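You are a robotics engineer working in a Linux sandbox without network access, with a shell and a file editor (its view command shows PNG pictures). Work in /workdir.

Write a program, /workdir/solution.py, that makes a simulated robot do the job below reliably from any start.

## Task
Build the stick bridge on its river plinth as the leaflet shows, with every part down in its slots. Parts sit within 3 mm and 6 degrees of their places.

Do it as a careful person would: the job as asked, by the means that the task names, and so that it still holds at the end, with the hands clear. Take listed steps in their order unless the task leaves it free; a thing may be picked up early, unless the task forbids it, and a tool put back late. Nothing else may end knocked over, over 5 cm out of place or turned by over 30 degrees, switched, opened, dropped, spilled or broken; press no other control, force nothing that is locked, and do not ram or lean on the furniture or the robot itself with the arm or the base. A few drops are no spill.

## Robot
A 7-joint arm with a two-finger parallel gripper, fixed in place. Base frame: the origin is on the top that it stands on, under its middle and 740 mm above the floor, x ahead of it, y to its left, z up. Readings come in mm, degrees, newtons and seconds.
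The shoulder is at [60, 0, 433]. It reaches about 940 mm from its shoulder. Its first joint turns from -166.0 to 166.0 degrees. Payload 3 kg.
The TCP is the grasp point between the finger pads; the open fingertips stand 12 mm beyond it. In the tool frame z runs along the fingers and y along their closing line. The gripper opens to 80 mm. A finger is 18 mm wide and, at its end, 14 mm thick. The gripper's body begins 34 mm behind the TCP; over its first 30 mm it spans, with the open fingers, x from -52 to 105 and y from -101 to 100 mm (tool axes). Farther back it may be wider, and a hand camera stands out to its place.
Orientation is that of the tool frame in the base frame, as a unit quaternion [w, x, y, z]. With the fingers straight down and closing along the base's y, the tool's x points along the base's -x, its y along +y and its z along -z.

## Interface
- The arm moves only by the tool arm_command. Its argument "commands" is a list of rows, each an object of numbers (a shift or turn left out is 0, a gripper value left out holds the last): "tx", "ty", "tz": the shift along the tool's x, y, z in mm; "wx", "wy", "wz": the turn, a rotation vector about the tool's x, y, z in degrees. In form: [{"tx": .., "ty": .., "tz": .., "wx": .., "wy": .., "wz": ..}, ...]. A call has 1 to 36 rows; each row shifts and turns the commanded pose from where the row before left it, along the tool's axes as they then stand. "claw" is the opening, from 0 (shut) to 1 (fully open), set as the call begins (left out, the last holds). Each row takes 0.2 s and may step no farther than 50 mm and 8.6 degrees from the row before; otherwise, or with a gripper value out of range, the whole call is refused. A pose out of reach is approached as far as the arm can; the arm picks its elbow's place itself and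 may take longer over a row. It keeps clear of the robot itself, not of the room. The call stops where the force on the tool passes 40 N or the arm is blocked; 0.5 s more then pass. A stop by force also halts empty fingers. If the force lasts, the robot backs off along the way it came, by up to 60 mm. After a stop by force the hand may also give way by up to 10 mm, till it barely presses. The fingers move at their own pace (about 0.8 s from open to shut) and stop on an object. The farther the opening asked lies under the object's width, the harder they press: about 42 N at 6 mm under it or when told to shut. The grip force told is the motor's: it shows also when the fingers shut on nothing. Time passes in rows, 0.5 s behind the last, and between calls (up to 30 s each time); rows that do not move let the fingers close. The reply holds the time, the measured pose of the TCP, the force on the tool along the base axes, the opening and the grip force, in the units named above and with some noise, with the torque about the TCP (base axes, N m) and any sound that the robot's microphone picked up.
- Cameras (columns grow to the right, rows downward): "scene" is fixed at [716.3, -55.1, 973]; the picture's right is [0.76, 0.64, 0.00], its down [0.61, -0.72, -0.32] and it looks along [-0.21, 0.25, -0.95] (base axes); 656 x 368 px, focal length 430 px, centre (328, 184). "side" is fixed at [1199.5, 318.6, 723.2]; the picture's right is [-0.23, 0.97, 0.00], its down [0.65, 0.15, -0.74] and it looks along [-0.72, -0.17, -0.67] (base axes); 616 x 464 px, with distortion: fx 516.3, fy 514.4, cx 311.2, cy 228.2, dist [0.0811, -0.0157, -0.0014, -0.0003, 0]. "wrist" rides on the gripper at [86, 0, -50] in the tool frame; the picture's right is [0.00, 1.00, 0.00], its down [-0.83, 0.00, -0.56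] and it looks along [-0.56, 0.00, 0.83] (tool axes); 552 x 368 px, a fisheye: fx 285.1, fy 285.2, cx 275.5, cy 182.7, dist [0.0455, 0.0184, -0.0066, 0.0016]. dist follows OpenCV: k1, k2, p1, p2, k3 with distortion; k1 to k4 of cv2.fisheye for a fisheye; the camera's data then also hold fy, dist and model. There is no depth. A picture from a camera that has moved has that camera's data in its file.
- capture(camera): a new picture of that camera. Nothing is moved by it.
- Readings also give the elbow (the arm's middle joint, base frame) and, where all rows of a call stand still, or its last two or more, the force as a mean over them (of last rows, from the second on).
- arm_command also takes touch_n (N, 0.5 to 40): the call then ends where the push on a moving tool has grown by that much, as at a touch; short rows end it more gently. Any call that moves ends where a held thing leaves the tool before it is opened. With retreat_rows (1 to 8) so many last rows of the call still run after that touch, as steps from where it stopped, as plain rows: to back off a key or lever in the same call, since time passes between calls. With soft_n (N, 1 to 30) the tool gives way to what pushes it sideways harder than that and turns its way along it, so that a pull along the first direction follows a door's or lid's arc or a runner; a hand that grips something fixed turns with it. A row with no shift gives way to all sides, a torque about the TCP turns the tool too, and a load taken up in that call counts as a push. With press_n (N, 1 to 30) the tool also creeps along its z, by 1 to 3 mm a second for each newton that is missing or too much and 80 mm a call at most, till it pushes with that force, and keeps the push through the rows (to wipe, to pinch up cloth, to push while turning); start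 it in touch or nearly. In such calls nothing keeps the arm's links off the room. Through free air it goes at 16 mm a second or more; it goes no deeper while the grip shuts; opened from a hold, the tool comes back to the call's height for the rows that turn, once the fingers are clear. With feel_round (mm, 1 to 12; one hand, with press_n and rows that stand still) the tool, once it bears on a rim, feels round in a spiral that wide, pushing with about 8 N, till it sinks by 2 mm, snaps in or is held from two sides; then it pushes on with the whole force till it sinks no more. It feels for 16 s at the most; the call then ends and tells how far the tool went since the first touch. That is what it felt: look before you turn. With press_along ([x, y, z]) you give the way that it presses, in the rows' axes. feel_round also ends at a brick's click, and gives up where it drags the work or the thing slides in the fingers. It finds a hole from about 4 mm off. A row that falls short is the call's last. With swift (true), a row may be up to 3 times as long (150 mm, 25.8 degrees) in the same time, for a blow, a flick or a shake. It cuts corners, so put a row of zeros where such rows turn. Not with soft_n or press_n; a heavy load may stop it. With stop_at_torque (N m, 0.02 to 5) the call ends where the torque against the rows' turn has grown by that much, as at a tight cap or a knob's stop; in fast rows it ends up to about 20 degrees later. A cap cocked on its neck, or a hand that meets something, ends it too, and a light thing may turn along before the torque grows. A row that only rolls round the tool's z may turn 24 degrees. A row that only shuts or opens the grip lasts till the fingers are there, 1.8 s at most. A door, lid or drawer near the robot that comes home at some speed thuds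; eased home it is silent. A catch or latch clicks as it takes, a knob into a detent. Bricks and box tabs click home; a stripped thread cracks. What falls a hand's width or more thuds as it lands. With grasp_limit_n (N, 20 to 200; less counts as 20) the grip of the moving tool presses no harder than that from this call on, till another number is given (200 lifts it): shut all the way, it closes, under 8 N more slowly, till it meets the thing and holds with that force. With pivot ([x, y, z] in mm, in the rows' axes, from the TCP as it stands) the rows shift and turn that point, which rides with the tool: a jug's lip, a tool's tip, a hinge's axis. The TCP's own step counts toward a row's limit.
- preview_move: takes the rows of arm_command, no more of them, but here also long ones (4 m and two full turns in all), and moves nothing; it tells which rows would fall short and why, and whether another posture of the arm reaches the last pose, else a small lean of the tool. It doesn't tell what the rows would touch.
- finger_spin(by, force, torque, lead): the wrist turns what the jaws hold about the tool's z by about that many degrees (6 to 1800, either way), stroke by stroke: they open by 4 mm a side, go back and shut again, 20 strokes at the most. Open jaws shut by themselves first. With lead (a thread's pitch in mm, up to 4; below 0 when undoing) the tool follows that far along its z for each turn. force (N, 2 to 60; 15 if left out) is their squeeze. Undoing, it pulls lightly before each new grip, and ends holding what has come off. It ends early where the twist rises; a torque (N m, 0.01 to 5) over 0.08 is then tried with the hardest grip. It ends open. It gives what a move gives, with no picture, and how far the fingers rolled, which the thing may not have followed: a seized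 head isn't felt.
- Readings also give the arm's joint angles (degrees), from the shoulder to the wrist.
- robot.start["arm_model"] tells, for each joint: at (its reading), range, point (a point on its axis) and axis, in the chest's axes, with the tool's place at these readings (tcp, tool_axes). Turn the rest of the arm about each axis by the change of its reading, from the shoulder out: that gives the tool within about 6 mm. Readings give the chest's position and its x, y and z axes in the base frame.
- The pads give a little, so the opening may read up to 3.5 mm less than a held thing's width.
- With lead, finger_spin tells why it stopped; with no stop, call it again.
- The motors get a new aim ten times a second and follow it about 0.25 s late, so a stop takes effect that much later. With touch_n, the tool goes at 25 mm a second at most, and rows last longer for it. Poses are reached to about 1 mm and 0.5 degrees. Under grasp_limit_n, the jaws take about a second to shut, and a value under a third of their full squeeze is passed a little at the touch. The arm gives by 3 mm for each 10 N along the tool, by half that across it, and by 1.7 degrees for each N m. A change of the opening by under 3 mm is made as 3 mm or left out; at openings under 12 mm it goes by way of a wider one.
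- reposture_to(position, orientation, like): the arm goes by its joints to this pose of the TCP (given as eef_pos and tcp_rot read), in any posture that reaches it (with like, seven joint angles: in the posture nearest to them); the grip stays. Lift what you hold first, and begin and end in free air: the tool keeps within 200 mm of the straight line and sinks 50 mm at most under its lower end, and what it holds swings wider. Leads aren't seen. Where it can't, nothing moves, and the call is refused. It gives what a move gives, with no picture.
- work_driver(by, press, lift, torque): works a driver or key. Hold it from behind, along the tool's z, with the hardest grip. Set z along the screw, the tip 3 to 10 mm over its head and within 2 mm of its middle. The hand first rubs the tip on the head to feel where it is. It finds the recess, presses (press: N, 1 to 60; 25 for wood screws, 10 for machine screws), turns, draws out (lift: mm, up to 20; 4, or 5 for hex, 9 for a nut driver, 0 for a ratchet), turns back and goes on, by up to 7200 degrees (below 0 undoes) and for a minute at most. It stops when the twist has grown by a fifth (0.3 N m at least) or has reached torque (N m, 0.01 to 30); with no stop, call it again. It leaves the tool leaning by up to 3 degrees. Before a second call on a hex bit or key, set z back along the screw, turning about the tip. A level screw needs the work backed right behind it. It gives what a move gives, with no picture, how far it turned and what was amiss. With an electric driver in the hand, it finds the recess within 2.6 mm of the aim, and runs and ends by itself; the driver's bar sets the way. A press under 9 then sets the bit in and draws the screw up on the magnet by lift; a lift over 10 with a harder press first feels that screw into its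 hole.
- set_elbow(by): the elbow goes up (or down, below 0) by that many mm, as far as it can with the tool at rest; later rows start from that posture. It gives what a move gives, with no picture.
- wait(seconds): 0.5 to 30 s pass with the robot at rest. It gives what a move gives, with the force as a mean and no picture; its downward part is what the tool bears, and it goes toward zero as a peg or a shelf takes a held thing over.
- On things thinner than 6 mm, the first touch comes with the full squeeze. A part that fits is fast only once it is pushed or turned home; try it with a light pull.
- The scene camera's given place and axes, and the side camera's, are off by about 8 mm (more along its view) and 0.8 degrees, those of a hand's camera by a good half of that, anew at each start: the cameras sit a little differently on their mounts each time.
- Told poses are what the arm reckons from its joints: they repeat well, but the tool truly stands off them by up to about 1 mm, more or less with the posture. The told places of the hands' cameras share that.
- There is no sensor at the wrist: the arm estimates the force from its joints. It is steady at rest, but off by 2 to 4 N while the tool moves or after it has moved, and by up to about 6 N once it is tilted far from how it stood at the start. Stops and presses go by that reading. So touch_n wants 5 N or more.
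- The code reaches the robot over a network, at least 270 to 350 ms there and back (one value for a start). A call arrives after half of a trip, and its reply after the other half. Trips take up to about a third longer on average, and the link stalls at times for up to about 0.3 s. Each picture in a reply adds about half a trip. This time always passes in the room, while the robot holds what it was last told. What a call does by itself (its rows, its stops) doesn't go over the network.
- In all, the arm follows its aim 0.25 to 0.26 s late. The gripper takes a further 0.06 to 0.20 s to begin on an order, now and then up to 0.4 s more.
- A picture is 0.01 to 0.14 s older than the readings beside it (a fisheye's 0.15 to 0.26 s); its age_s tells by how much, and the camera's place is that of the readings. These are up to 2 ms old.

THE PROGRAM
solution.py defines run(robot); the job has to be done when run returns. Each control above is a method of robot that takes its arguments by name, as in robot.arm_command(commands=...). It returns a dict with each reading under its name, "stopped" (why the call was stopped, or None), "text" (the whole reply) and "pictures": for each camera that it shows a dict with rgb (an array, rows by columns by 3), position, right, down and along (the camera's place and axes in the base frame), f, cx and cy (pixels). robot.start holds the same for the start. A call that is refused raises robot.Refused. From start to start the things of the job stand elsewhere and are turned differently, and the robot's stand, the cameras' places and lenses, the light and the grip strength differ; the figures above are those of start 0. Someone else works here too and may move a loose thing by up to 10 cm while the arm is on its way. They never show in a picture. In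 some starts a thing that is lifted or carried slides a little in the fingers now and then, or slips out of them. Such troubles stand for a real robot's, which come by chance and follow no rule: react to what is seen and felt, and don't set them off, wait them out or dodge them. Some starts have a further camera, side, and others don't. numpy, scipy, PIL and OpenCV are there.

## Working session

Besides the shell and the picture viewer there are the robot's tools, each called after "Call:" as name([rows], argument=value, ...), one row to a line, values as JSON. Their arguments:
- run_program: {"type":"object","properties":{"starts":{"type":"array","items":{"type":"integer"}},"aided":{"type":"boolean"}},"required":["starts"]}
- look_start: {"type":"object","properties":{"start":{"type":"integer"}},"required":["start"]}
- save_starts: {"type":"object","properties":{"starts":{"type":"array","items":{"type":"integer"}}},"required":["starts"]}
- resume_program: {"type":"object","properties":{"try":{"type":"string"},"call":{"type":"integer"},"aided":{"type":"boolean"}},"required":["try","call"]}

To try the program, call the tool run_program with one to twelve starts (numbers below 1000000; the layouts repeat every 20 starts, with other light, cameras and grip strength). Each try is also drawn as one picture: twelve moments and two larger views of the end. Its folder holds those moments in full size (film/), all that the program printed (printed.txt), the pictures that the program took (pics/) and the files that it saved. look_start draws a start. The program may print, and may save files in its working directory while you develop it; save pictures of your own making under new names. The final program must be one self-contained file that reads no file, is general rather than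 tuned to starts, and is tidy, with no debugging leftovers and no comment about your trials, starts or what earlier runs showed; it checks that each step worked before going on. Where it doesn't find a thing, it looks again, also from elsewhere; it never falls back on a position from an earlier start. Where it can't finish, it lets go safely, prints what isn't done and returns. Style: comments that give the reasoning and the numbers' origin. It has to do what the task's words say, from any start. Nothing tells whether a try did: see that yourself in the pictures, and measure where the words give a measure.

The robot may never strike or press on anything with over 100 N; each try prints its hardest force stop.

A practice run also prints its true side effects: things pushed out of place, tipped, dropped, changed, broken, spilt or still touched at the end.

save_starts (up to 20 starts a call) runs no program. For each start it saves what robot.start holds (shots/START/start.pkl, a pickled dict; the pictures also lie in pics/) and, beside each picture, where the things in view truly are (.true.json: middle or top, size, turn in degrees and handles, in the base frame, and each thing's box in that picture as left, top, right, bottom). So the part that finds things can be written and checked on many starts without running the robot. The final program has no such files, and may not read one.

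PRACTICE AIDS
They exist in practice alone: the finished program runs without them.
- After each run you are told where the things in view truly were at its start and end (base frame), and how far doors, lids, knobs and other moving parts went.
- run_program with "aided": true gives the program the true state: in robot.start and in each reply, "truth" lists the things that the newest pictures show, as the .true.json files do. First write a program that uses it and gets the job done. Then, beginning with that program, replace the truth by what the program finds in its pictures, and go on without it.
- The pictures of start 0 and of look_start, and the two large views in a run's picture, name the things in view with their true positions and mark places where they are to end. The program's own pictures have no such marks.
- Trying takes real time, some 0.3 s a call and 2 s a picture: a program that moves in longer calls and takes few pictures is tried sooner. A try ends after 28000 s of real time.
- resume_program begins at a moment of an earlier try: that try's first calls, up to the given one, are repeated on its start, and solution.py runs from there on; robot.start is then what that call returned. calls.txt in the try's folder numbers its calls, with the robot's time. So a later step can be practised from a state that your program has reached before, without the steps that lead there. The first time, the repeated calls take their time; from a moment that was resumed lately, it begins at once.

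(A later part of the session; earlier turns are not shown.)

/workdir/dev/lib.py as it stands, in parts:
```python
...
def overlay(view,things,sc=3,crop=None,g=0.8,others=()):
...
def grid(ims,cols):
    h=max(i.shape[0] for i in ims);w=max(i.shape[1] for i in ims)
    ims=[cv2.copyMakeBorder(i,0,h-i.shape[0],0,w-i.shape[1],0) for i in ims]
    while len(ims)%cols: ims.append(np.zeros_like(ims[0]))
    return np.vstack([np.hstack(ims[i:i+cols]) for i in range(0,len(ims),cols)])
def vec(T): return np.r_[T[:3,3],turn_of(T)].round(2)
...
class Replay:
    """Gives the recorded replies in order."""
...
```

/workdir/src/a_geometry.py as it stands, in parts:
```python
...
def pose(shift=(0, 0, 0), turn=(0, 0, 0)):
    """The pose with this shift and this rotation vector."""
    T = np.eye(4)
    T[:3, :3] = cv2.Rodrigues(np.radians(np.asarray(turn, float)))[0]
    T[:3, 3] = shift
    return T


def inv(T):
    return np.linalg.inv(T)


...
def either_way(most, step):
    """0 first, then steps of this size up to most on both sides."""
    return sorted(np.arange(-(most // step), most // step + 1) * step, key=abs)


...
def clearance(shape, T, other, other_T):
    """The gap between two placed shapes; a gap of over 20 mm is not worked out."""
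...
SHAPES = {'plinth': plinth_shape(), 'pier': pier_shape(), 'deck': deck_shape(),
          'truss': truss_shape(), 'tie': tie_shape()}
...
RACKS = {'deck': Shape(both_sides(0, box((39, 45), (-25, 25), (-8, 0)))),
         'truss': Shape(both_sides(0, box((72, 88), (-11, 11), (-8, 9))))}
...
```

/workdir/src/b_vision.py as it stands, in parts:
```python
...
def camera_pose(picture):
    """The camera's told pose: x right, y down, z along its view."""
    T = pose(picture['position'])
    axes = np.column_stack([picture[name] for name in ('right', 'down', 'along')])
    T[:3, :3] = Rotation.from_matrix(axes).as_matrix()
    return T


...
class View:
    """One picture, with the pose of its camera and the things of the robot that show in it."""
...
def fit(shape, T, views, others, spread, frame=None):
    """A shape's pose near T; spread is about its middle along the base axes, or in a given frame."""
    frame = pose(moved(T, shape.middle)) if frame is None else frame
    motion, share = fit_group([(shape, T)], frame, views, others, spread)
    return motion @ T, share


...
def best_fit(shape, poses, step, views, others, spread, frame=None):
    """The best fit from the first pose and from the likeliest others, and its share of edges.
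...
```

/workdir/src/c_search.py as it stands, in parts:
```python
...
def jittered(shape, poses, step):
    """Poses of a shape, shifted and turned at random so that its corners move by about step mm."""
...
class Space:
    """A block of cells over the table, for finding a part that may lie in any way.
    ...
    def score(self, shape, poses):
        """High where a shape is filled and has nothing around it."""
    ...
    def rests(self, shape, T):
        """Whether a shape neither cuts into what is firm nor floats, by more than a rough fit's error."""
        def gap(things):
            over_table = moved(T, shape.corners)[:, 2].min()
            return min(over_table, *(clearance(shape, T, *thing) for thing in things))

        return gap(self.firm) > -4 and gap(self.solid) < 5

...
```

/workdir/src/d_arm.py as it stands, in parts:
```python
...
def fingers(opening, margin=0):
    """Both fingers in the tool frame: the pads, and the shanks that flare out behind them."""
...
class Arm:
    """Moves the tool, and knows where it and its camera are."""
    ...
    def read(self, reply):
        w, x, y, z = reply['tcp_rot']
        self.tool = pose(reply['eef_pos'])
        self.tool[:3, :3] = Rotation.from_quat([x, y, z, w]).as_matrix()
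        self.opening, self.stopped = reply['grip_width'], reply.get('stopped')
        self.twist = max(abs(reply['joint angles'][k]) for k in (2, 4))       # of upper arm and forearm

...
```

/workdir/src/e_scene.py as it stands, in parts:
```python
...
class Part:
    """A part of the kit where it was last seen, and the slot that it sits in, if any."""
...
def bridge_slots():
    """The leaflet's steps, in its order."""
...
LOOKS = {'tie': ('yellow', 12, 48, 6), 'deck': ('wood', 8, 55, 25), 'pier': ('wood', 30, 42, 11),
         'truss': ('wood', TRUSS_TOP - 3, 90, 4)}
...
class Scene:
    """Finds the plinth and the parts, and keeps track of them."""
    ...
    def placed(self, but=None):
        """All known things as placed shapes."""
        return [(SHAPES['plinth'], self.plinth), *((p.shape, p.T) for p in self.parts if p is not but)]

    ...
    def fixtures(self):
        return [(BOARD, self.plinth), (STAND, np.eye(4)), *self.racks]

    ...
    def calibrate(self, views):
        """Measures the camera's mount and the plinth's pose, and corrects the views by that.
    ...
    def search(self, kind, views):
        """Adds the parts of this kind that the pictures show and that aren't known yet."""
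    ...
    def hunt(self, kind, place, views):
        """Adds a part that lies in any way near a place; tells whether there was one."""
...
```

View /tmp/g.png

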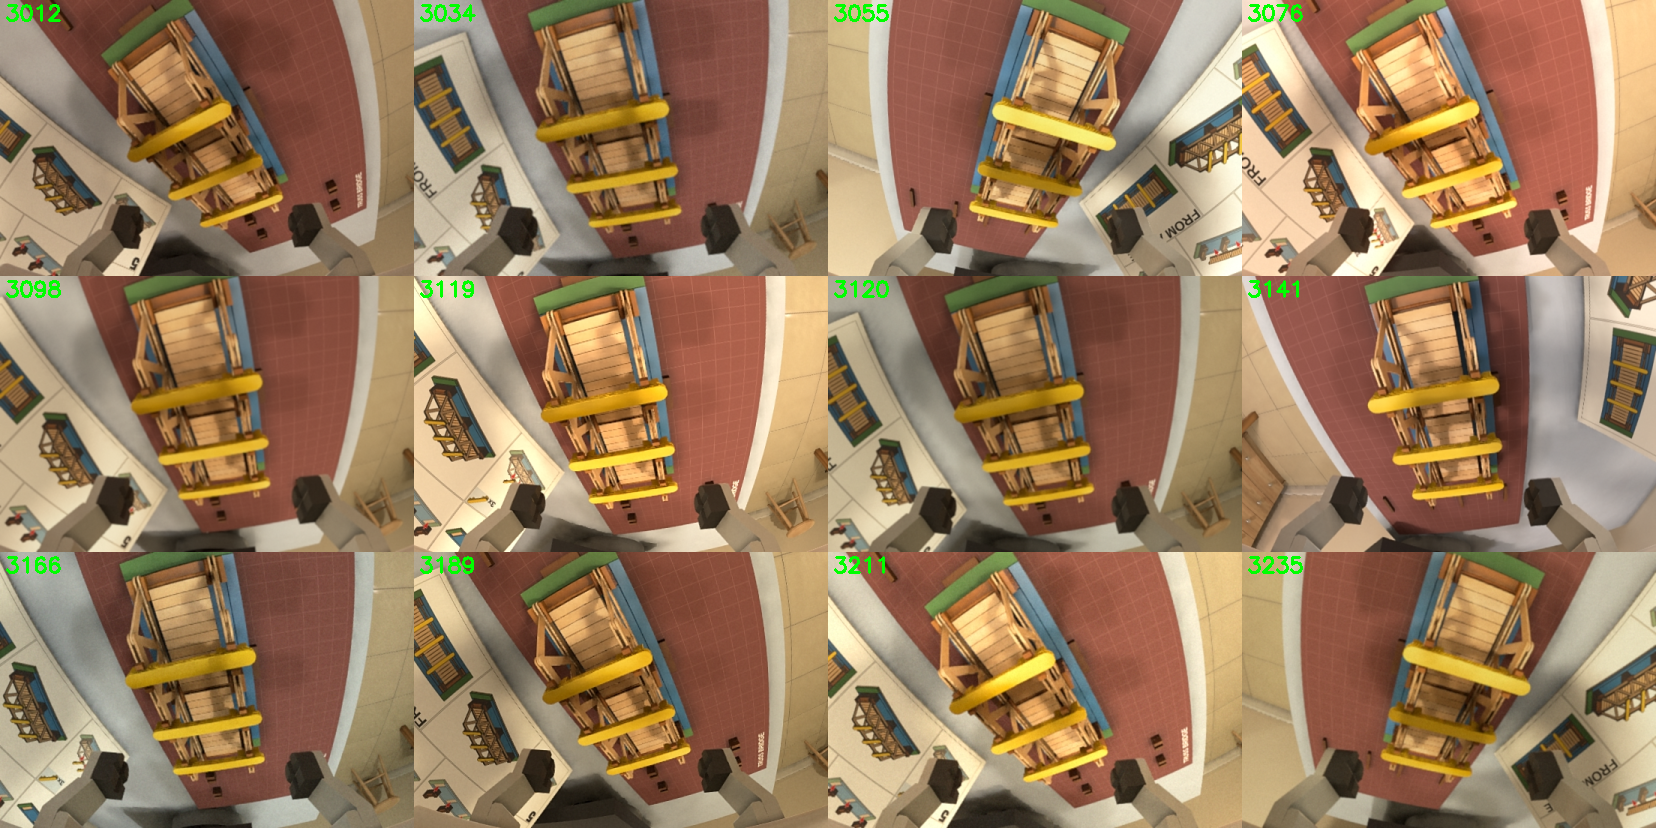

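View /workdir/runs/048_start3166/film.png

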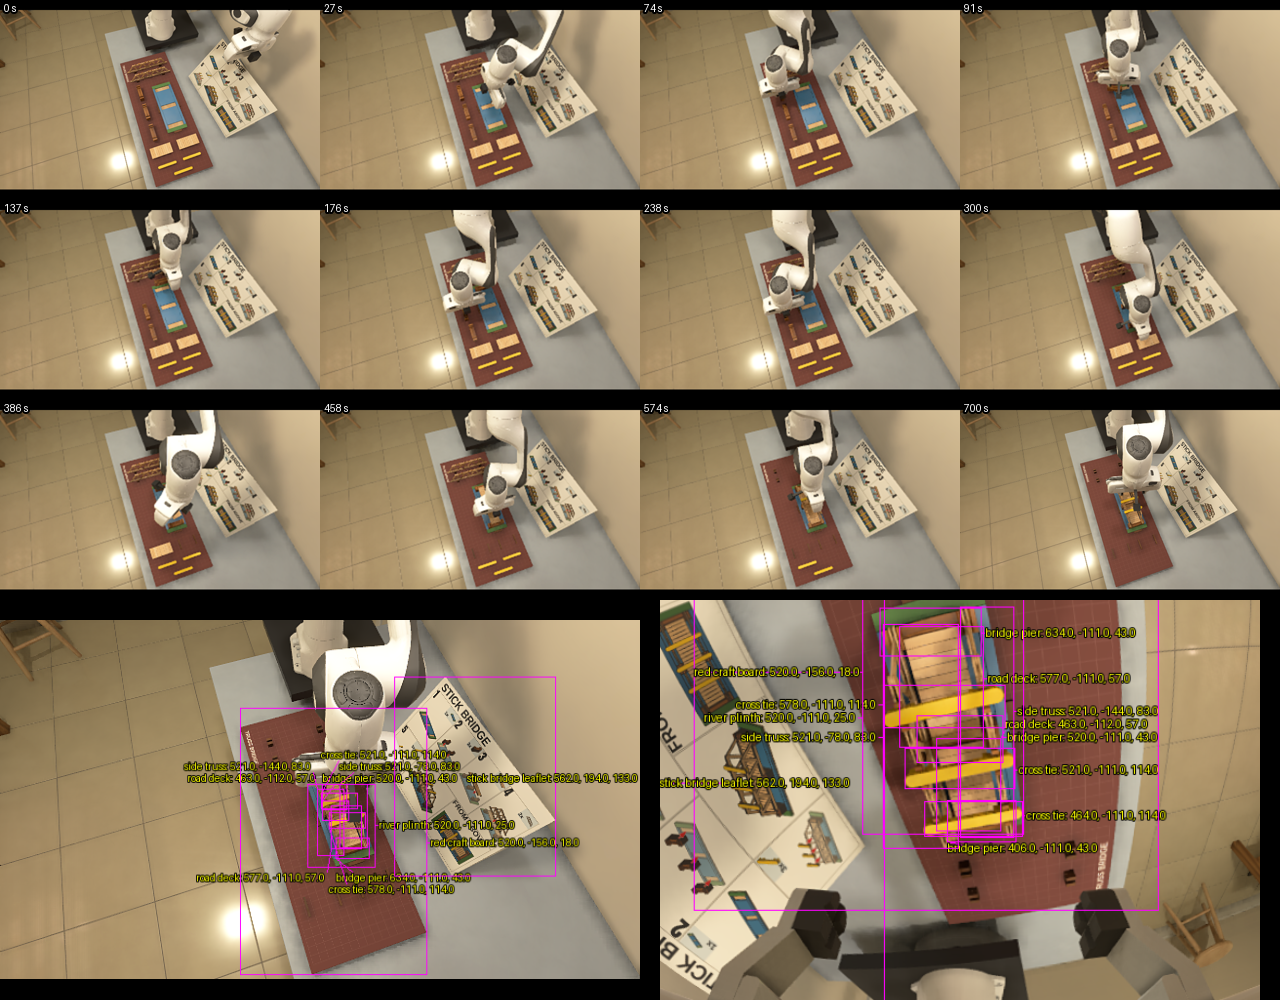

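Call:
run_program(starts=[41802,52743,63384,74927,85168,96450,107233,218874,329615,430356,541098,652779])

```text
start 41802: the program ran to its end; ended at 659 s after 342 calls; force stops 0; side effects: none; picture: runs/049_start41802/film.png
truly, at the start (base frame, mm): bridge pier middle [489.0, 77.0, 39.0], turned 135.0 degrees; bridge pier middle [573.0, 162.0, 39.0], turned 135.0 degrees; bridge pier middle [658.0, 247.0, 39.0], turned 135.0 degrees; road deck middle [718.0, 325.0, 31.0], turned 135.0 degrees; road deck middle [617.0, 427.0, 31.0], turned 135.0 degrees; side truss middle [358.0, 74.0, 57.0], turned 135.0 degrees; side truss middle [312.0, 28.0, 57.0], turned 135.0 degrees; cross tie middle [766.0, 383.0, 26.0], turned 45.0 degrees; cross tie middle [674.0, 475.0, 26.0], turned 45.0 degrees; cross tie middle [755.0, 464.0, 26.0], turned 45.0 degrees; river plinth middle [481.0, 254.0, 25.0], turned 45.0 degrees; red craft board middle [513.0, 222.0, 18.0], turned 45.0 degrees
truly, at the end (base frame, mm): bridge pier middle [401.0, 173.0, 43.0], turned -135.0 degrees; bridge pier middle [482.0, 254.0, 43.0], turned -135.0 degrees; bridge pier middle [563.0, 335.0, 43.0], turned -135.0 degrees; road deck middle [523.0, 295.0, 57.0], turned 45.0 degrees; road deck middle [442.0, 213.0, 57.0], turned 45.0 degrees; side truss middle [459.0, 277.0, 83.0], turned 45.0 degrees; side truss middle [506.0, 231.0, 83.0], turned -135.0 degrees; cross tie middle [442.0, 214.0, 114.0], turned 46.0 degrees; cross tie middle [482.0, 254.0, 114.0], turned 46.0 degrees; cross tie middle [523.0, 295.0, 114.0], turned 46.0 degrees; river plinth middle [482.0, 254.0, 25.0], turned 45.0 degrees; red craft board middle [513.0, 222.0, 18.0],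 turned 45.0 degrees; stick bridge leaflet middle [324.0, 446.0, 133.0], turned 46.0 degrees
Once more: the pier at (563, 335, 66) slipped out of the fingers
The bridge is built: all parts are down in their slots.

start 52743: the program ran to its end; ended at 523 s after 280 calls; force stops 0; side effects: none; picture: runs/049_start52743/film.png
truly, at the start (base frame, mm): bridge pier middle [466.0, 453.0, 39.0], turned -45.0 degrees; bridge pier middle [381.0, 368.0, 39.0], turned -45.0 degrees; bridge pier middle [296.0, 283.0, 39.0], turned -45.0 degrees; road deck middle [236.0, 205.0, 31.0], turned -45.0 degrees; road deck middle [338.0, 103.0, 31.0], turned -45.0 degrees; side truss middle [597.0, 457.0, 57.0], turned -45.0 degrees; side truss middle [643.0, 503.0, 57.0], turned -45.0 degrees; cross tie middle [189.0, 148.0, 26.0], turned -135.0 degrees; cross tie middle [281.0, 56.0, 26.0], turned -135.0 degrees; cross tie middle [199.0, 66.0, 26.0], turned -135.0 degrees; red craft board middle [441.0, 308.0, 18.0], turned -135.0 degrees; river plinth middle [473.0, 276.0, 25.0], turned -135.0 degrees
truly, at the end (base frame, mm): bridge pier middle [555.0, 357.0, 43.0], turned 44.0 degrees; bridge pier middle [474.0, 276.0, 43.0], turned 45.0 degrees; bridge pier middle [393.0, 196.0, 43.0], turned 44.0 degrees; road deck middle [433.0, 237.0, 57.0], turned 44.0 degrees; road deck middle [514.0, 317.0, 57.0], turned 45.0 degrees; side truss middle [497.0, 253.0, 83.0], turned -135.0 degrees; side truss middle [451.0, 300.0, 83.0], turned -135.0 degrees; cross tie middle [514.0, 316.0, 114.0], turned -136.0 degrees; cross tie middle [474.0, 276.0, 114.0], turned -136.0 degrees; cross tie middle [433.0, 237.0, 114.0], turned -135.0 degrees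; river plinth middle [474.0, 276.0, 25.0], turned -136.0 degrees; red craft board middle [441.0, 308.0, 18.0], turned -135.0 degrees; stick bridge leaflet middle [727.0, 155.0, 133.0], turned -140.0 degrees
The bridge is built: all parts are down in their slots.

start 63384: the program ran to its end; ended at 521 s after 275 calls; force stops 0; side effects: none; picture: runs/049_start63384/film.png
truly, at the start (base frame, mm): bridge pier middle [489.0, 77.0, 39.0], turned 135.0 degrees; bridge pier middle [573.0, 162.0, 39.0], turned 135.0 degrees; bridge pier middle [658.0, 247.0, 39.0], turned 135.0 degrees; road deck middle [718.0, 325.0, 31.0], turned 135.0 degrees; road deck middle [617.0, 427.0, 31.0], turned 135.0 degrees; side truss middle [358.0, 74.0, 57.0], turned 135.0 degrees; side truss middle [312.0, 28.0, 57.0], turned 135.0 degrees; cross tie middle [766.0, 383.0, 26.0], turned 45.0 degrees; cross tie middle [674.0, 475.0, 26.0], turned 45.0 degrees; cross tie middle [755.0, 464.0, 26.0], turned 45.0 degrees; red craft board middle [513.0, 222.0, 18.0], turned 45.0 degrees; river plinth middle [481.0, 254.0, 25.0], turned 45.0 degrees
truly, at the end (base frame, mm): bridge pier middle [402.0, 173.0, 43.0], turned -135.0 degrees; bridge pier middle [482.0, 254.0, 43.0], turned -135.0 degrees; bridge pier middle [563.0, 334.0, 43.0], turned -135.0 degrees; road deck middle [523.0, 294.0, 57.0], turned 45.0 degrees; road deck middle [443.0, 213.0, 57.0], turned 45.0 degrees; side truss middle [459.0, 277.0, 83.0], turned 45.0 degrees; side truss middle [506.0, 231.0, 83.0], turned -135.0 degrees; cross tie middle [443.0, 214.0, 114.0], turned 45.0 degrees; cross tie middle [483.0, 254.0, 114.0], turned 45.0 degrees; cross tie middle [523.0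, 294.0, 114.0], turned 45.0 degrees; river plinth middle [482.0, 254.0, 25.0], turned 45.0 degrees; red craft board middle [513.0, 222.0, 18.0], turned 45.0 degrees; stick bridge leaflet middle [295.0, 403.0, 133.0], turned 40.0 degrees
The bridge is built: all parts are down in their slots.

start 74927: the program ran to its end; ended at 530 s after 277 calls; force stops 0; side effects: none; picture: runs/049_start74927/film.png
truly, at the start (base frame, mm): bridge pier middle [466.0, 453.0, 39.0], turned -45.0 degrees; bridge pier middle [381.0, 368.0, 39.0], turned -45.0 degrees; bridge pier middle [296.0, 283.0, 39.0], turned -45.0 degrees; road deck middle [236.0, 205.0, 31.0], turned -45.0 degrees; road deck middle [338.0, 103.0, 31.0], turned -45.0 degrees; side truss middle [597.0, 457.0, 57.0], turned -45.0 degrees; side truss middle [643.0, 503.0, 57.0], turned -45.0 degrees; cross tie middle [189.0, 148.0, 26.0], turned -135.0 degrees; cross tie middle [281.0, 56.0, 26.0], turned -135.0 degrees; cross tie middle [199.0, 66.0, 26.0], turned -135.0 degrees
truly, at the end (base frame, mm): bridge pier middle [554.0, 358.0, 43.0], turned 45.0 degrees; bridge pier middle [474.0, 277.0, 43.0], turned 45.0 degrees; bridge pier middle [394.0, 196.0, 43.0], turned 45.0 degrees; road deck middle [435.0, 236.0, 57.0], turned 45.0 degrees; road deck middle [514.0, 317.0, 57.0], turned -135.0 degrees; side truss middle [498.0, 254.0, 83.0], turned -135.0 degrees; side truss middle [451.0, 300.0, 83.0], turned -135.0 degrees; cross tie middle [514.0, 317.0, 114.0], turned -135.0 degrees; cross tie middle [474.0, 277.0, 114.0], turned -135.0 degrees; cross tie middle [434.0, 236.0, 114.0], turned -134.0 degrees; river plinth middle [474.0, 276.0, 25.0], turned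 -135.0 degrees; red craft board middle [441.0, 308.0, 18.0], turned -135.0 degrees; stick bridge leaflet middle [734.0, 180.0, 133.0], turned -139.0 degrees
The bridge is built: all parts are down in their slots.

start 85168: the program ran to its end; ended at 525 s after 277 calls; force stops 0; side effects: none; picture: runs/049_start85168/film.png
truly, at the start (base frame, mm): bridge pier middle [466.0, 453.0, 39.0], turned -45.0 degrees; bridge pier middle [381.0, 368.0, 39.0], turned -45.0 degrees; bridge pier middle [296.0, 283.0, 39.0], turned -45.0 degrees; road deck middle [236.0, 205.0, 31.0], turned -45.0 degrees; road deck middle [338.0, 103.0, 31.0], turned -45.0 degrees; side truss middle [597.0, 457.0, 57.0], turned -45.0 degrees; side truss middle [643.0, 503.0, 57.0], turned -45.0 degrees; cross tie middle [189.0, 148.0, 26.0], turned -135.0 degrees; cross tie middle [281.0, 56.0, 26.0], turned -135.0 degrees; cross tie middle [199.0, 66.0, 26.0], turned -135.0 degrees; red craft board middle [441.0, 308.0, 18.0], turned -135.0 degrees
truly, at the end (base frame, mm): bridge pier middle [554.0, 356.0, 43.0], turned 45.0 degrees; bridge pier middle [474.0, 276.0, 43.0], turned 45.0 degrees; bridge pier middle [394.0, 195.0, 43.0], turned 45.0 degrees; road deck middle [434.0, 235.0, 57.0], turned 45.0 degrees; road deck middle [514.0, 316.0, 57.0], turned -135.0 degrees; side truss middle [498.0, 253.0, 83.0], turned -135.0 degrees; side truss middle [451.0, 300.0, 83.0], turned -135.0 degrees; cross tie middle [515.0, 316.0, 114.0], turned -135.0 degrees; cross tie middle [475.0, 277.0, 114.0], turned -135.0 degrees; cross tie middle [434.0, 236.0, 114.0], turned -135.0 degrees; river plinth middle [474.0, 276.0, 25.0], turned -135.0 degrees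; red craft board middle [441.0, 308.0, 18.0], turned -135.0 degrees; stick bridge leaflet middle [716.0, 144.0, 133.0], turned -146.0 degrees
The bridge is built: all parts are down in their slots.

start 96450: the program ran to its end; ended at 646 s after 341 calls; force stops 0; side effects: none; picture: runs/049_start96450/film.png
truly, at the start (base frame, mm): bridge pier middle [466.0, 453.0, 39.0], turned -45.0 degrees; bridge pier middle [381.0, 368.0, 39.0], turned -45.0 degrees; bridge pier middle [296.0, 284.0, 39.0], turned -45.0 degrees; road deck middle [236.0, 205.0, 31.0], turned -45.0 degrees; road deck middle [338.0, 103.0, 31.0], turned -45.0 degrees; side truss middle [597.0, 457.0, 57.0], turned -45.0 degrees; side truss middle [643.0, 503.0, 57.0], turned -45.0 degrees; cross tie middle [189.0, 148.0, 26.0], turned -135.0 degrees; cross tie middle [281.0, 56.0, 26.0], turned -135.0 degrees; cross tie middle [199.0, 66.0, 26.0], turned -135.0 degrees; stick bridge leaflet middle [733.0, 137.0, 133.0], turned -147.0 degrees; river plinth middle [473.0, 276.0, 25.0], turned -135.0 degrees
truly, at the end (base frame, mm): bridge pier middle [554.0, 358.0, 43.0], turned 45.0 degrees; bridge pier middle [474.0, 277.0, 43.0], turned 45.0 degrees; bridge pier middle [393.0, 196.0, 43.0], turned 45.0 degrees; road deck middle [434.0, 237.0, 57.0], turned 45.0 degrees; road deck middle [514.0, 318.0, 57.0], turned -135.0 degrees; side truss middle [498.0, 254.0, 83.0], turned -135.0 degrees; side truss middle [451.0, 300.0, 83.0], turned -135.0 degrees; cross tie middle [515.0, 318.0, 114.0], turned -135.0 degrees; cross tie middle [474.0, 277.0, 114.0], turned -135.0 degrees; cross tie middle [434.0, 237.0, 114.0], turned -135.0 degrees; river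 plinth middle [474.0, 277.0, 25.0], turned -135.0 degrees; red craft board middle [441.0, 308.0, 18.0], turned -135.0 degrees; stick bridge leaflet middle [733.0, 137.0, 133.0], turned -147.0 degrees
Once more: the pier at (424, 328, 89) slipped out of the fingers
Once more: the pier at (373, 217, 66) slipped out of the fingers
The bridge is built: all parts are down in their slots.

start 107233: the program ran to its end; ended at 534 s after 274 calls; force stops 0; side effects: none; picture: runs/049_start107233/film.png
truly, at the start (base frame, mm): bridge pier middle [466.0, 453.0, 39.0], turned -45.0 degrees; bridge pier middle [381.0, 368.0, 39.0], turned -45.0 degrees; bridge pier middle [296.0, 283.0, 39.0], turned -45.0 degrees; road deck middle [236.0, 205.0, 31.0], turned -45.0 degrees; road deck middle [338.0, 103.0, 31.0], turned -45.0 degrees; side truss middle [597.0, 457.0, 57.0], turned -45.0 degrees; side truss middle [643.0, 503.0, 57.0], turned -45.0 degrees; cross tie middle [189.0, 148.0, 26.0], turned -135.0 degrees; cross tie middle [281.0, 56.0, 26.0], turned -135.0 degrees; cross tie middle [199.0, 66.0, 26.0], turned -135.0 degrees; river plinth middle [473.0, 276.0, 25.0], turned -135.0 degrees; red craft board middle [441.0, 308.0, 18.0], turned -135.0 degrees
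truly, at the end (base frame, mm): bridge pier middle [554.0, 358.0, 43.0], turned 45.0 degrees; bridge pier middle [473.0, 277.0, 43.0], turned 45.0 degrees; bridge pier middle [393.0, 197.0, 43.0], turned 45.0 degrees; road deck middle [433.0, 237.0, 57.0], turned 45.0 degrees; road deck middle [513.0, 318.0, 57.0], turned -135.0 degrees; side truss middle [496.0, 254.0, 83.0], turned -135.0 degrees; side truss middle [450.0, 301.0, 83.0], turned -135.0 degrees; cross tie middle [513.0, 317.0, 114.0], turned -135.0 degrees; cross tie middle [473.0, 278.0, 114.0], turned -135.0 degrees; cross tie middle [433.0, 237.0, 114.0], turned -135.0 degrees; river plinth middle [473.0, 277.0, 25.0], turned -135.0 degrees; red craft board middle [441.0, 308.0, 18.0], turned -135.0 degrees; stick bridge leaflet middle [714.0, 144.0, 133.0], turned -145.0 degrees
The bridge is built: all parts are down in their slots.

start 218874: the program ran to its end; ended at 527 s after 260 calls; force stops 0; side effects: none; picture: runs/049_start218874/film.png
truly, at the start (base frame, mm): bridge pier middle [400.0, -241.0, 39.0], turned 90.0 degrees; bridge pier middle [520.0, -241.0, 39.0], turned 90.0 degrees; bridge pier middle [640.0, -241.0, 39.0], turned 90.0 degrees; road deck middle [738.0, -228.0, 31.0], turned 90.0 degrees; road deck middle [738.0, -84.0, 31.0], turned 90.0 degrees; side truss middle [305.0, -151.0, 57.0], turned 90.0 degrees; side truss middle [240.0, -151.0, 57.0], turned 90.0 degrees; cross tie middle [812.0, -221.0, 26.0], turned 0.0 degrees; cross tie middle [812.0, -91.0, 26.0], turned 0.0 degrees; cross tie middle [862.0, -156.0, 26.0], turned 0.0 degrees; red craft board middle [520.0, -156.0, 18.0], turned 0.0 degrees; river plinth middle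 [520.0, -111.0, 25.0], turned 0.0 degrees
truly, at the end (base frame, mm): bridge pier middle [406.0, -112.0, 43.0], turned 180.0 degrees; bridge pier middle [520.0, -112.0, 43.0], turned -180.0 degrees; bridge pier middle [634.0, -111.0, 43.0], turned 180.0 degrees; road deck middle [578.0, -112.0, 57.0], turned 0.0 degrees; road deck middle [463.0, -111.0, 57.0], turned 0.0 degrees; side truss middle [520.0, -79.0, 83.0], turned 0.0 degrees; side truss middle [238.0, -151.0, 62.0], turned 90.0 degrees; cross tie middle [812.0, -221.0, 26.0], turned 0.0 degrees; cross tie middle [812.0, -91.0, 26.0], turned 0.0 degrees; cross tie middle [862.0, -156.0, 26.0], turned 0.0 degrees; river plinth middle [520.0, -112.0, 25.0], turned 0.0 degrees; red craft board middle [520.0, -156.0, 18.0], turned 0.0 degrees; stick bridge leaflet middle [484.0, 159.0, 133.0], turned -7.0 degrees
Once more: the truss at (239, -151, 91) slipped out of the fingers
Stopped: not found: truss. Not done: truss at (0, -33, 34) of the plinth; tie at (0, 0, 88) of the plinth; tie at (-57, 0, 88) of the plinth; tie at (57, 0, 88) of the plinth

start 329615: the program ran to its end; ended at 522 s after 273 calls; force stops 0; side effects: none; picture: runs/049_start329615/film.png
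truly, at the start (base frame, mm): bridge pier middle [650.0, 291.0, 39.0], turned -90.0 degrees; bridge pier middle [530.0, 291.0, 39.0], turned -90.0 degrees; bridge pier middle [410.0, 291.0, 39.0], turned -90.0 degrees; road deck middle [312.0, 278.0, 31.0], turned -90.0 degrees; road deck middle [312.0, 134.0, 31.0], turned -90.0 degrees; side truss middle [745.0, 201.0, 57.0], turned -90.0 degrees; side truss middle [810.0, 201.0, 57.0], turned -90.0 degrees; cross tie middle [238.0, 271.0, 26.0], turned 180.0 degrees; cross tie middle [238.0, 141.0, 26.0], turned -180.0 degrees; cross tie middle [188.0, 206.0, 26.0], turned 180.0 degrees; stick bridge leaflet middle [576.0, -114.0, 133.0], turned 168.0 degrees; river plinth middle [530.0, 161.0, 25.0], turned -180.0 degrees; red craft board middle [530.0, 206.0, 18.0], turned -180.0 degrees
truly, at the end (base frame, mm): bridge pier middle [644.0, 161.0, 43.0], turned 0.0 degrees; bridge pier middle [530.0, 161.0, 43.0], turned 0.0 degrees; bridge pier middle [416.0, 161.0, 43.0], turned 0.0 degrees; road deck middle [473.0, 161.0, 57.0], turned 180.0 degrees; road deck middle [587.0, 161.0, 57.0], turned -180.0 degrees; side truss middle [530.0, 128.0, 83.0], turned -180.0 degrees; side truss middle [531.0, 194.0, 83.0], turned 180.0 degrees; cross tie middle [531.0, 161.0, 114.0], turned 179.0 degrees; cross tie middle [588.0, 161.0, 114.0], turned 179.0 degrees; cross tie middle [474.0, 160.0, 114.0], turned 179.0 degrees; river plinth middle [530.0, 161.0, 25.0], turned 180.0 degrees; red craft board middle [530.0, 206.0, 18.0], turned -180.0 degrees; stick bridge leaflet middle [576.0, -114.0, 133.0], turned 168.0 degrees
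The bridge is built: all parts are down in their slots.

start 430356: the program ran to its end; ended at 526 s after 282 calls; force stops 0; side effects: none; picture: runs/049_start430356/film.png
truly, at the start (base frame, mm): bridge pier middle [391.0, 300.0, 39.0], turned 180.0 degrees; bridge pier middle [391.0, 420.0, 39.0], turned 180.0 degrees; bridge pier middle [391.0, 540.0, 39.0], turned 180.0 degrees; road deck middle [378.0, 638.0, 31.0], turned 180.0 degrees; road deck middle [234.0, 638.0, 31.0], turned 180.0 degrees; side truss middle [301.0, 205.0, 57.0], turned 180.0 degrees; side truss middle [301.0, 140.0, 57.0], turned 180.0 degrees; cross tie middle [371.0, 712.0, 26.0], turned 90.0 degrees; cross tie middle [241.0, 712.0, 26.0], turned 90.0 degrees; cross tie middle [306.0, 762.0, 26.0], turned 90.0 degrees; river plinth middle [261.0, 420.0, 25.0], turned 90.0 degrees; red craft board middle [306.0, 420.0, 18.0], turned 90.0 degrees; stick bridge leaflet middle [12.0, 445.0, 133.0], turned 86.0 degrees
truly, at the end (base frame, mm): bridge pier middle [262.0, 306.0, 43.0], turned -90.0 degrees; bridge pier middle [262.0, 420.0, 43.0], turned -90.0 degrees; bridge pier middle [262.0, 534.0, 43.0], turned -90.0 degrees; road deck middle [262.0, 477.0, 57.0], turned 90.0 degrees; road deck middle [262.0, 363.0, 57.0], turned 90.0 degrees; side truss middle [229.0, 419.0, 83.0], turned -90.0 degrees; side truss middle [295.0, 420.0, 83.0], turned -90.0 degrees; cross tie middle [262.0, 363.0, 114.0], turned 90.0 degrees; cross tie middle [262.0, 420.0, 114.0], turned 90.0 degrees; cross tie middle [262.0, 477.0, 114.0], turned 90.0 degrees; river plinth middle [262.0, 420.0, 25.0], turned 90.0 degrees; red craft board middle [306.0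, 420.0, 18.0], turned 90.0 degrees; stick bridge leaflet middle [12.0, 445.0, 133.0], turned 86.0 degrees
The bridge is built: all parts are down in their slots.

start 541098: the program ran to its end; ended at 497 s after 266 calls; force stops 0; side effects: none; picture: runs/049_start541098/film.png
truly, at the start (base frame, mm): bridge pier middle [400.0, -241.0, 39.0], turned 90.0 degrees; bridge pier middle [520.0, -241.0, 39.0], turned 90.0 degrees; bridge pier middle [640.0, -241.0, 39.0], turned 90.0 degrees; road deck middle [738.0, -228.0, 31.0], turned 90.0 degrees; road deck middle [738.0, -84.0, 31.0], turned 90.0 degrees; side truss middle [305.0, -151.0, 57.0], turned 90.0 degrees; side truss middle [240.0, -151.0, 57.0], turned 90.0 degrees; cross tie middle [812.0, -221.0, 26.0], turned 0.0 degrees; cross tie middle [812.0, -91.0, 26.0], turned 0.0 degrees; cross tie middle [862.0, -156.0, 26.0], turned 0.0 degrees; river plinth middle [520.0, -111.0, 25.0], turned 0.0 degrees; red craft board middle [520.0, -156.0, 18.0], turned 0.0 degrees; stick bridge leaflet middle [506.0, 165.0, 133.0], turned 15.0 degrees
truly, at the end (base frame, mm): bridge pier middle [406.0, -112.0, 43.0], turned -180.0 degrees; bridge pier middle [520.0, -111.0, 43.0], turned -180.0 degrees; bridge pier middle [634.0, -111.0, 43.0], turned 180.0 degrees; road deck middle [577.0, -111.0, 57.0], turned 0.0 degrees; road deck middle [463.0, -111.0, 57.0], turned 0.0 degrees; side truss middle [519.0, -78.0, 83.0], turned 0.0 degrees; side truss middle [520.0, -145.0, 83.0], turned -180.0 degrees; cross tie middle [463.0, -112.0, 114.0], turned 1.0 degrees; cross tie middle [520.0, -112.0, 114.0], turned 1.0 degrees; cross tie middle [576.0, -112.0, 114.0], turned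 1.0 degrees; river plinth middle [520.0, -111.0, 25.0], turned 0.0 degrees; red craft board middle [520.0, -156.0, 18.0], turned 0.0 degrees; stick bridge leaflet middle [506.0, 165.0, 133.0], turned 15.0 degrees
The bridge is built: all parts are down in their slots.

start 652779: the program ran to its end; ended at 531 s after 270 calls; force stops 0; side effects: none; picture: runs/049_start652779/film.png
truly, at the start (base frame, mm): bridge pier middle [489.0, 77.0, 39.0], turned 135.0 degrees; bridge pier middle [573.0, 162.0, 39.0], turned 135.0 degrees; bridge pier middle [658.0, 247.0, 39.0], turned 135.0 degrees; road deck middle [718.0, 325.0, 31.0], turned 135.0 degrees; road deck middle [617.0, 427.0, 31.0], turned 135.0 degrees; side truss middle [358.0, 74.0, 57.0], turned 135.0 degrees; side truss middle [312.0, 28.0, 57.0], turned 135.0 degrees; cross tie middle [766.0, 383.0, 26.0], turned 45.0 degrees; cross tie middle [674.0, 475.0, 26.0], turned 45.0 degrees; cross tie middle [755.0, 464.0, 26.0], turned 45.0 degrees
truly, at the end (base frame, mm): bridge pier middle [402.0, 173.0, 43.0], turned -135.0 degrees; bridge pier middle [482.0, 254.0, 43.0], turned -135.0 degrees; bridge pier middle [562.0, 335.0, 43.0], turned -135.0 degrees; road deck middle [523.0, 295.0, 57.0], turned 45.0 degrees; road deck middle [442.0, 214.0, 57.0], turned 45.0 degrees; side truss middle [459.0, 278.0, 83.0], turned 45.0 degrees; side truss middle [506.0, 232.0, 83.0], turned -135.0 degrees; cross tie middle [442.0, 215.0, 114.0], turned 46.0 degrees; cross tie middle [483.0, 254.0, 114.0], turned 45.0 degrees; cross tie middle [523.0, 295.0, 114.0], turned 45.0 degrees; river plinth middle [482.0, 254.0, 25.0], turned 45.0 degrees; red craft board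 middle [513.0, 222.0, 18.0], turned 45.0 degrees; stick bridge leaflet middle [327.0, 486.0, 133.0], turned 58.0 degrees
The bridge is built: all parts are down in their slots.
```

```bash
cd /workdir && python3 - <<'E'
import glob,cv2,numpy as np,os
fs=sorted(glob.glob('runs/049_start218874/pics/*_wrist.png'))
names=[os.path.basename(f)[:3] for f in fs]; print(names[-32:])
ims=[]
for f in fs[-26:-20]:
    im=cv2.imread(f); cv2.putText(im,os.path.basename(f)[:3],(5,20),0,0.7,(0,255,0),2); ims.append(im)
cv2.imwrite('/tmp/g.png',np.vstack([np.hstack(ims[i:i+3]) for i in range(0,len(ims),3)]))
E
sed -n '158,190p' runs/049_start218874/calls.txt | tr '\n' ';'
```

```text
['167', '170', '175', '183', '191', '194', '196', '203', '211', '214', '218', '221', '228', '231', '234', '238', '242', '245', '249', '252', '256', '260', '263', '266', '272', '275', '278', '281', '287', '292', '295', '298']
158 306.0 s arm_command;159 307.2 s arm_command;160 307.5 s capture;161 310.0 s arm_command;162 311.5 s arm_command;163 311.8 s capture;164 315.0 s arm_command;165 315.3 s capture;166 318.2 s arm_command;167 320.6 s reposture_to;168 321.0 s preview_move;169 327.8 s arm_command;170 328.9 s arm_command;171 329.2 s capture;172 331.4 s arm_command;173 333.0 s arm_command;174 334.3 s arm_command;175 335.6 s arm_command;176 337.2 s arm_command;177 337.5 s preview_move;178 339.5 s arm_command;179 339.9 s capture;180 340.3 s preview_move;181 343.4 s arm_command;182 343.7 s capture;183 344.2 s preview_move;184 347.2 s arm_command;185 347.6 s capture;186 348.1 s preview_move;187 351.1 s arm_command;188 351.5 s capture;189 364.8 s arm_command;190 366.8 s arm_command;
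```

View /tmp/g.png

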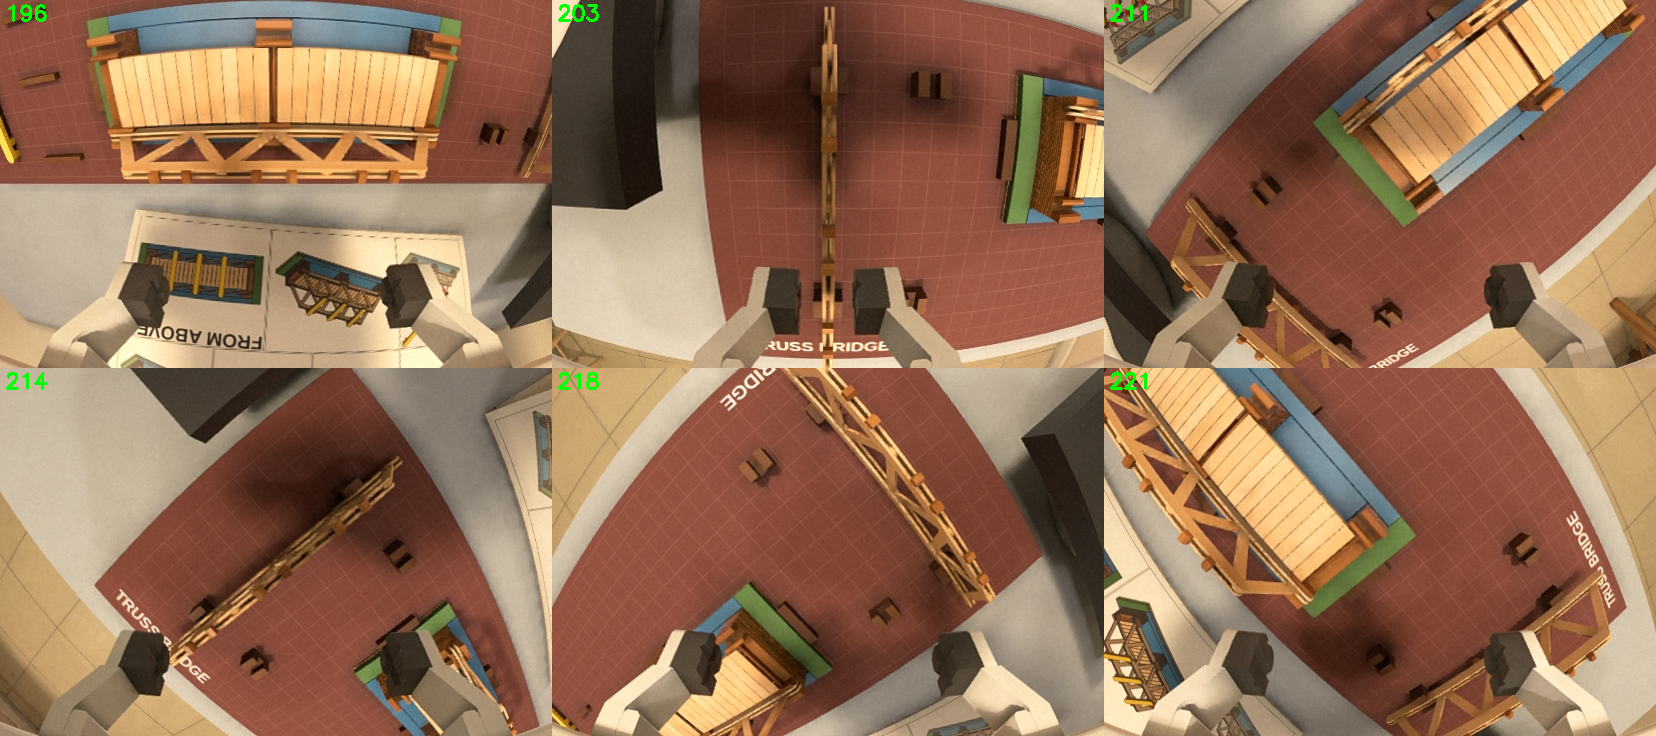

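```bash
cd /workdir && cat > dev/offline.py <<'E'
exec(open('/workdir/dev/lib.py').read())
import os
def load(run):
    d=glob.glob(f'/workdir/runs/{run}/pics')[0]; P={}
    for f in sorted(glob.glob(d+'/*_wrist.png')):
        j=json.load(open(f[:-4]+'.json')); j['rgb']=cv2.imread(f)[...,::-1].copy(); P[int(os.path.basename(f)[:3])]=j
    return P
class A: pass
def make(P,told):
    arm=A(); arm.told_mount=arm.mount=told
    def view(n,op=80):
        tool=camera_pose(P[n])@inv(told); return View(P[n],tool@arm.mount,tool,[(fingers(op,1),tool)])
    return arm,view
E
cat > /tmp/hunt_replay.py <<'E'
exec(open('/workdir/dev/offline.py').read())
P=load('049_start218874'); ids=list(P); print(ids[:9])
told=Arm(Replay('047_start2106')).told_mount
arm,view=make(P,told); sc=Scene(None,arm); sc.plinth=pose((520,-111,19))
vs=[view(n) for n in ids[:8] if n>0][:7]
sc.calibrate(vs)
for k in LOOKS: sc.search(k,vs)
pickle.dump((arm.mount,sc.plinth,[(p.kind,p.T) for p in sc.parts],[T for s,T in sc.racks],told),open('/tmp/s218874.pkl','wb'))
print([(p.kind,vec(p.T)) for p in sc.parts])
E
python3 /tmp/hunt_replay.py | grep -v -E "candidate|sight"
```

```text
[0, 3, 7, 9, 12, 14, 19, 24, 32]
calibrated [ 0.2253631   3.62266303  2.1437851   0.27189357  0.1087194  -0.13799237  0.23265149 -0.05874821 -0.37431957  0.04421488  0.06221337  0.02961561] 0.91 (520, -111, 19) 0.03 7
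[('tie', array([ 862.78, -156.03,   18.  ,    0.  ,   -0.03,   90.17])), ('tie', array([812.55, -91.14,  18.35,   0.  ,  -0.1 ,  89.87])), ('tie', array([ 812.65, -220.75,   17.88,    0.06,   -0.13,   90.12])), ('deck', array([738.03, -84.46,  26.72,  -0.13,  -0.25,  90.02])), ('deck', array([ 738.1 , -228.01,   26.18,    0.18,   -0.34,   89.97])), ('pier', array([ 520.46, -241.21,   18.34,   -0.24,   -0.12,    0.04])), ('pier', array([ 400.29, -241.4 ,   18.14,   -0.26,    0.03,   -0.07])), ('pier', array([ 640.18, -241.02,   18.36,   -0.18,    0.1 ,    0.24])), ('truss', array([ 304.91, -151.2 ,   26.86,    0.29,    0.26,   90.11])), ('truss', array([ 239.73, -151.17,   26.92,    0.44,    0.4 ,   90.03]))]
```

```bash
cd /workdir && cat > /tmp/hunt2.py <<'E'
exec(open('/workdir/dev/offline.py').read())
P=load('049_start218874')
mount,plinth,parts,racks,told=pickle.load(open('/tmp/s218874.pkl','rb'))
arm,view=make(P,told); arm.mount=mount; sc=Scene(None,arm); sc.plinth=plinth
def setup():
    sc.parts=[Part(k,T) for k,T in parts if k=='tie']; sc.slots=bridge_slots()
    sc.racks=[(RACKS[k],T) for k,T in parts if k in RACKS]
    for s in sc.slots[:6]:
        p=Part(s.kind,sc.plinth@s.T); p.slot,s.part=s,p; sc.parts.append(p)
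setup(); vs=[view(n) for n in (211,214,218,221)]
shape=SHAPES['truss']
if __name__=='__main__':
    T0=parts[-1][1]
    old=Space.polish
    def polish(self,shape,T):
        near = jittered(shape, np.array([T] * 3000), 2)
        slid = [T @ pose((x, 0, 0)) for x in either_way(0.15 * shape.radius, 1)]
        F, share = best_fit(shape, [*slid, *near], 1.5, self.views, self.solid, (3, 3, 3, 4, 4, 4))
        g=lambda th: round(float(min(clearance(shape,F,*t) for t in th)),1)
        print('   bred',vec(inv(T0)@T),self.score(shape,T[None]).round(2),'->',vec(inv(T0)@F),round(share,2),'gaps',g(self.firm),g(self.solid))
        return F, share * self.rests(shape, F)
    Space.polish=polish
    for k in range(3):
        setup(); print(sc.hunt('truss',np.array([239,-151,91.]),vs))
    best=max((fit(shape,T0@pose((0,y,z),(r,p,0)),vs,sc.placed()[:10],(3,3,3,4,4,4)) for y in (-2,2) for z in (5,) for r in (-5,0,5) for p in (-3,3)),key=lambda f:f[1])
    print('ref',vec(inv(T0)@best[0]),best[1],[round(float(clearance(shape,best[0],*t)),1) for t in sc.fixtures()])
    cv2.imwrite('/tmp/g.png',grid([overlay(v,[(shape,best[0])],2) for v in vs[1:3]],2)[:, :])
E
python3 /tmp/hunt2.py
```

```text
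   bred [   0.35   -2.1     5.63   -0.9   -11.06 -179.17] [0.58] -> [  -1.05   -1.34    5.08   -4.5    -9.85 -179.25] 0.62 gaps -7.9 -7.9
   hunt (0, 0, 0) [ 241.12 -152.23   31.99    2.28   -6.74  -89.43] 0.00
   bred [137.95 191.85  99.47  91.33  19.78  12.21] [0.] -> [136.24 193.72  97.37  93.85  19.21  12.62] 0.33 gaps 10.2 10.2
   hunt (90, 0, 0) [ 46.85 -15.1  126.16  59.53  89.91  77.99] 0.00
   bred [-169.82  118.34   74.6   -73.9  -102.04   77.98] [0.] -> [-169.84  119.39   74.58  -81.14 -101.27   80.86] 0.05 gaps 20.0 20.0
   hunt (-90, 0, 0) [ 121.14 -321.12  102.53  -14.97  131.92  -84.92] 0.00
   bred [ 0.81 -2.33  4.19 -6.37  2.09  0.13] [0.56] -> [-1.04 -1.34  5.09 -6.29  2.88  0.42] 0.62 gaps -7.9 -7.9
   hunt (180, 0, 0) [ 241.12 -152.22   31.99   -6.76   -2.29   90.37] 0.00
   bred [  49.25 -181.15   36.21   77.67   59.25  -72.2 ] [-0.38] -> [  51.84 -176.5    32.79   75.75   58.86  -74.06] 0.19 gaps -9.4 -9.4
   hunt (0, 90, 0) [416.5  -99.24  58.09  10.85  87.07  -3.7 ] 0.00
   bred [  -1.05   -1.34    5.08   -4.5    -9.85 -179.25] [0.54] -> [  -1.04   -1.34    5.08   -4.5    -9.85 -179.25] 0.62 gaps -7.9 -7.9
   bred [   1.98    5.35   65.64    0.66 -176.86    9.71] [0.13] -> [ -16.85    5.31   67.37    0.72 -176.87   10.09] 0.36 gaps -3.3 -3.3
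HUNT truss [-285.28  -56.79   75.43 -126.02  124.96   -9.77] 0.36
False
   bred [ 0.91 -2.14  4.29 -6.23  1.94  0.3 ] [0.56] -> [-1.05 -1.34  5.08 -6.29  2.87  0.42] 0.62 gaps -7.9 -7.9
   hunt (0, 0, 0) [ 241.12 -152.23   31.99   -6.76   -2.29   90.37] 0.00
   bred [-152.53 -109.98   58.22   85.34  -99.11  -77.08] [0.] -> [-146.38  -97.5    53.71   84.33  -89.76  -77.59] 0.09 gaps 20.0 20.0
   hunt (90, 0, 0) [ 337.82 -297.52   79.64  108.59   -2.99  -20.75] 0.00
   bred [-206.85  137.88   52.29   37.56   68.37   93.16] [0.] -> [-203.61  134.89   43.43   33.1    61.94   97.49] 0.1 gaps 20.0 20.0
   hunt (-90, 0, 0) [ 105.38 -354.89   71.51   23.63  -79.78 -140.28] 0.00
   bred [   0.14   -2.15    5.4    -0.79  -10.7  -179.25] [0.58] -> [  -1.05   -1.34    5.08   -4.5    -9.85 -179.25] 0.62 gaps -7.9 -7.9
   hunt (180, 0, 0) [ 241.12 -152.22   31.99    2.29   -6.74  -89.42] 0.00
   bred [  30.41 -182.27   20.54   52.11   73.17  -61.92] [-0.37] -> [  36.27 -184.85   20.06   53.31   70.98  -65.16] 0.21 gaps -9.4 -9.4
   hunt (0, 90, 0) [ 424.74 -114.8    45.27  -11.64   82.51    7.88] 0.00
   bred [-1.05 -1.34  5.08 -6.29  2.87  0.42] [0.49] -> [-1.05 -1.34  5.08 -6.29  2.87  0.42] 0.62 gaps -7.9 -7.9
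   bred [  1.97   5.35  65.64 173.65   0.64  -4.36] [0.24] -> [-16.82   5.32  67.34 173.43   0.72  -4.36] 0.36 gaps -3.3 -3.3
HUNT truss [-285.29  -56.77   75.41  122.26  123.32    3.37] 0.36
False
   bred [  -0.32   -2.06    5.49   -0.8   -10.58 -179.19] [0.59] -> [  -1.05   -1.34    5.09   -4.51   -9.84 -179.25] 0.62 gaps -7.9 -7.9
   hunt (0, 0, 0) [ 241.12 -152.22   32.      2.28   -6.75  -89.42] 0.00
   bred [-170.21 -116.74   42.32   81.51  -95.35  -82.08] [0.] -> [-167.87 -117.39   30.5    76.69  -84.84  -86.56] 0.07 gaps 20.0 20.0
   hunt (90, 0, 0) [ 357.5  -318.99   56.24   99.24   -4.59  -24.53] 0.00
   bred [-194.7    -8.91   45.43   48.96   22.61   62.07] [0.] -> [-194.1    -6.95   44.66   48.38   20.73   62.68] 0.09 gaps 20.0 20.0
   hunt (-90, 0, 0) [ 247.22 -345.29   71.42   26.03   63.52  144.04] 0.00
   bred [  -0.09   -2.3     5.7    -0.98  -11.47 -179.11] [0.58] -> [  -1.04   -1.34    5.08   -4.5    -9.85 -179.25] 0.62 gaps -7.9 -7.9
   hunt (180, 0, 0) [ 241.12 -152.22   31.99    2.29   -6.74  -89.43] 0.00
   bred [  -4.91   -0.26    3.31  135.87   -5.19 -110.53] [-0.32] -> [  -2.48   -0.78    4.77  138.27   -6.12 -108.32] 0.25 gaps -9.5 -9.5
   hunt (0, 90, 0) [ 240.56 -153.65   31.68   81.62   75.3   -58.09] 0.00
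   bred [  -1.05   -1.34    5.09   -4.51   -9.84 -179.25] [0.54] -> [  -1.05   -1.33    5.08   -4.5    -9.84 -179.25] 0.62 gaps -7.9 -7.9
   bred [   1.99    5.35   65.65    0.66 -176.86    9.71] [0.13] -> [ -16.84    5.31   67.37    0.73 -176.87   10.05] 0.36 gaps -3.3 -3.3
HUNT truss [-285.28  -56.78   75.43 -126.04  124.97   -9.74] 0.36
False
ref [-1.05 -1.33  5.09 -6.28  2.89  0.43] 0.6208420256004439 [5.9, 20.0, 50.0, 50.0, 20.0, -7.9]
```

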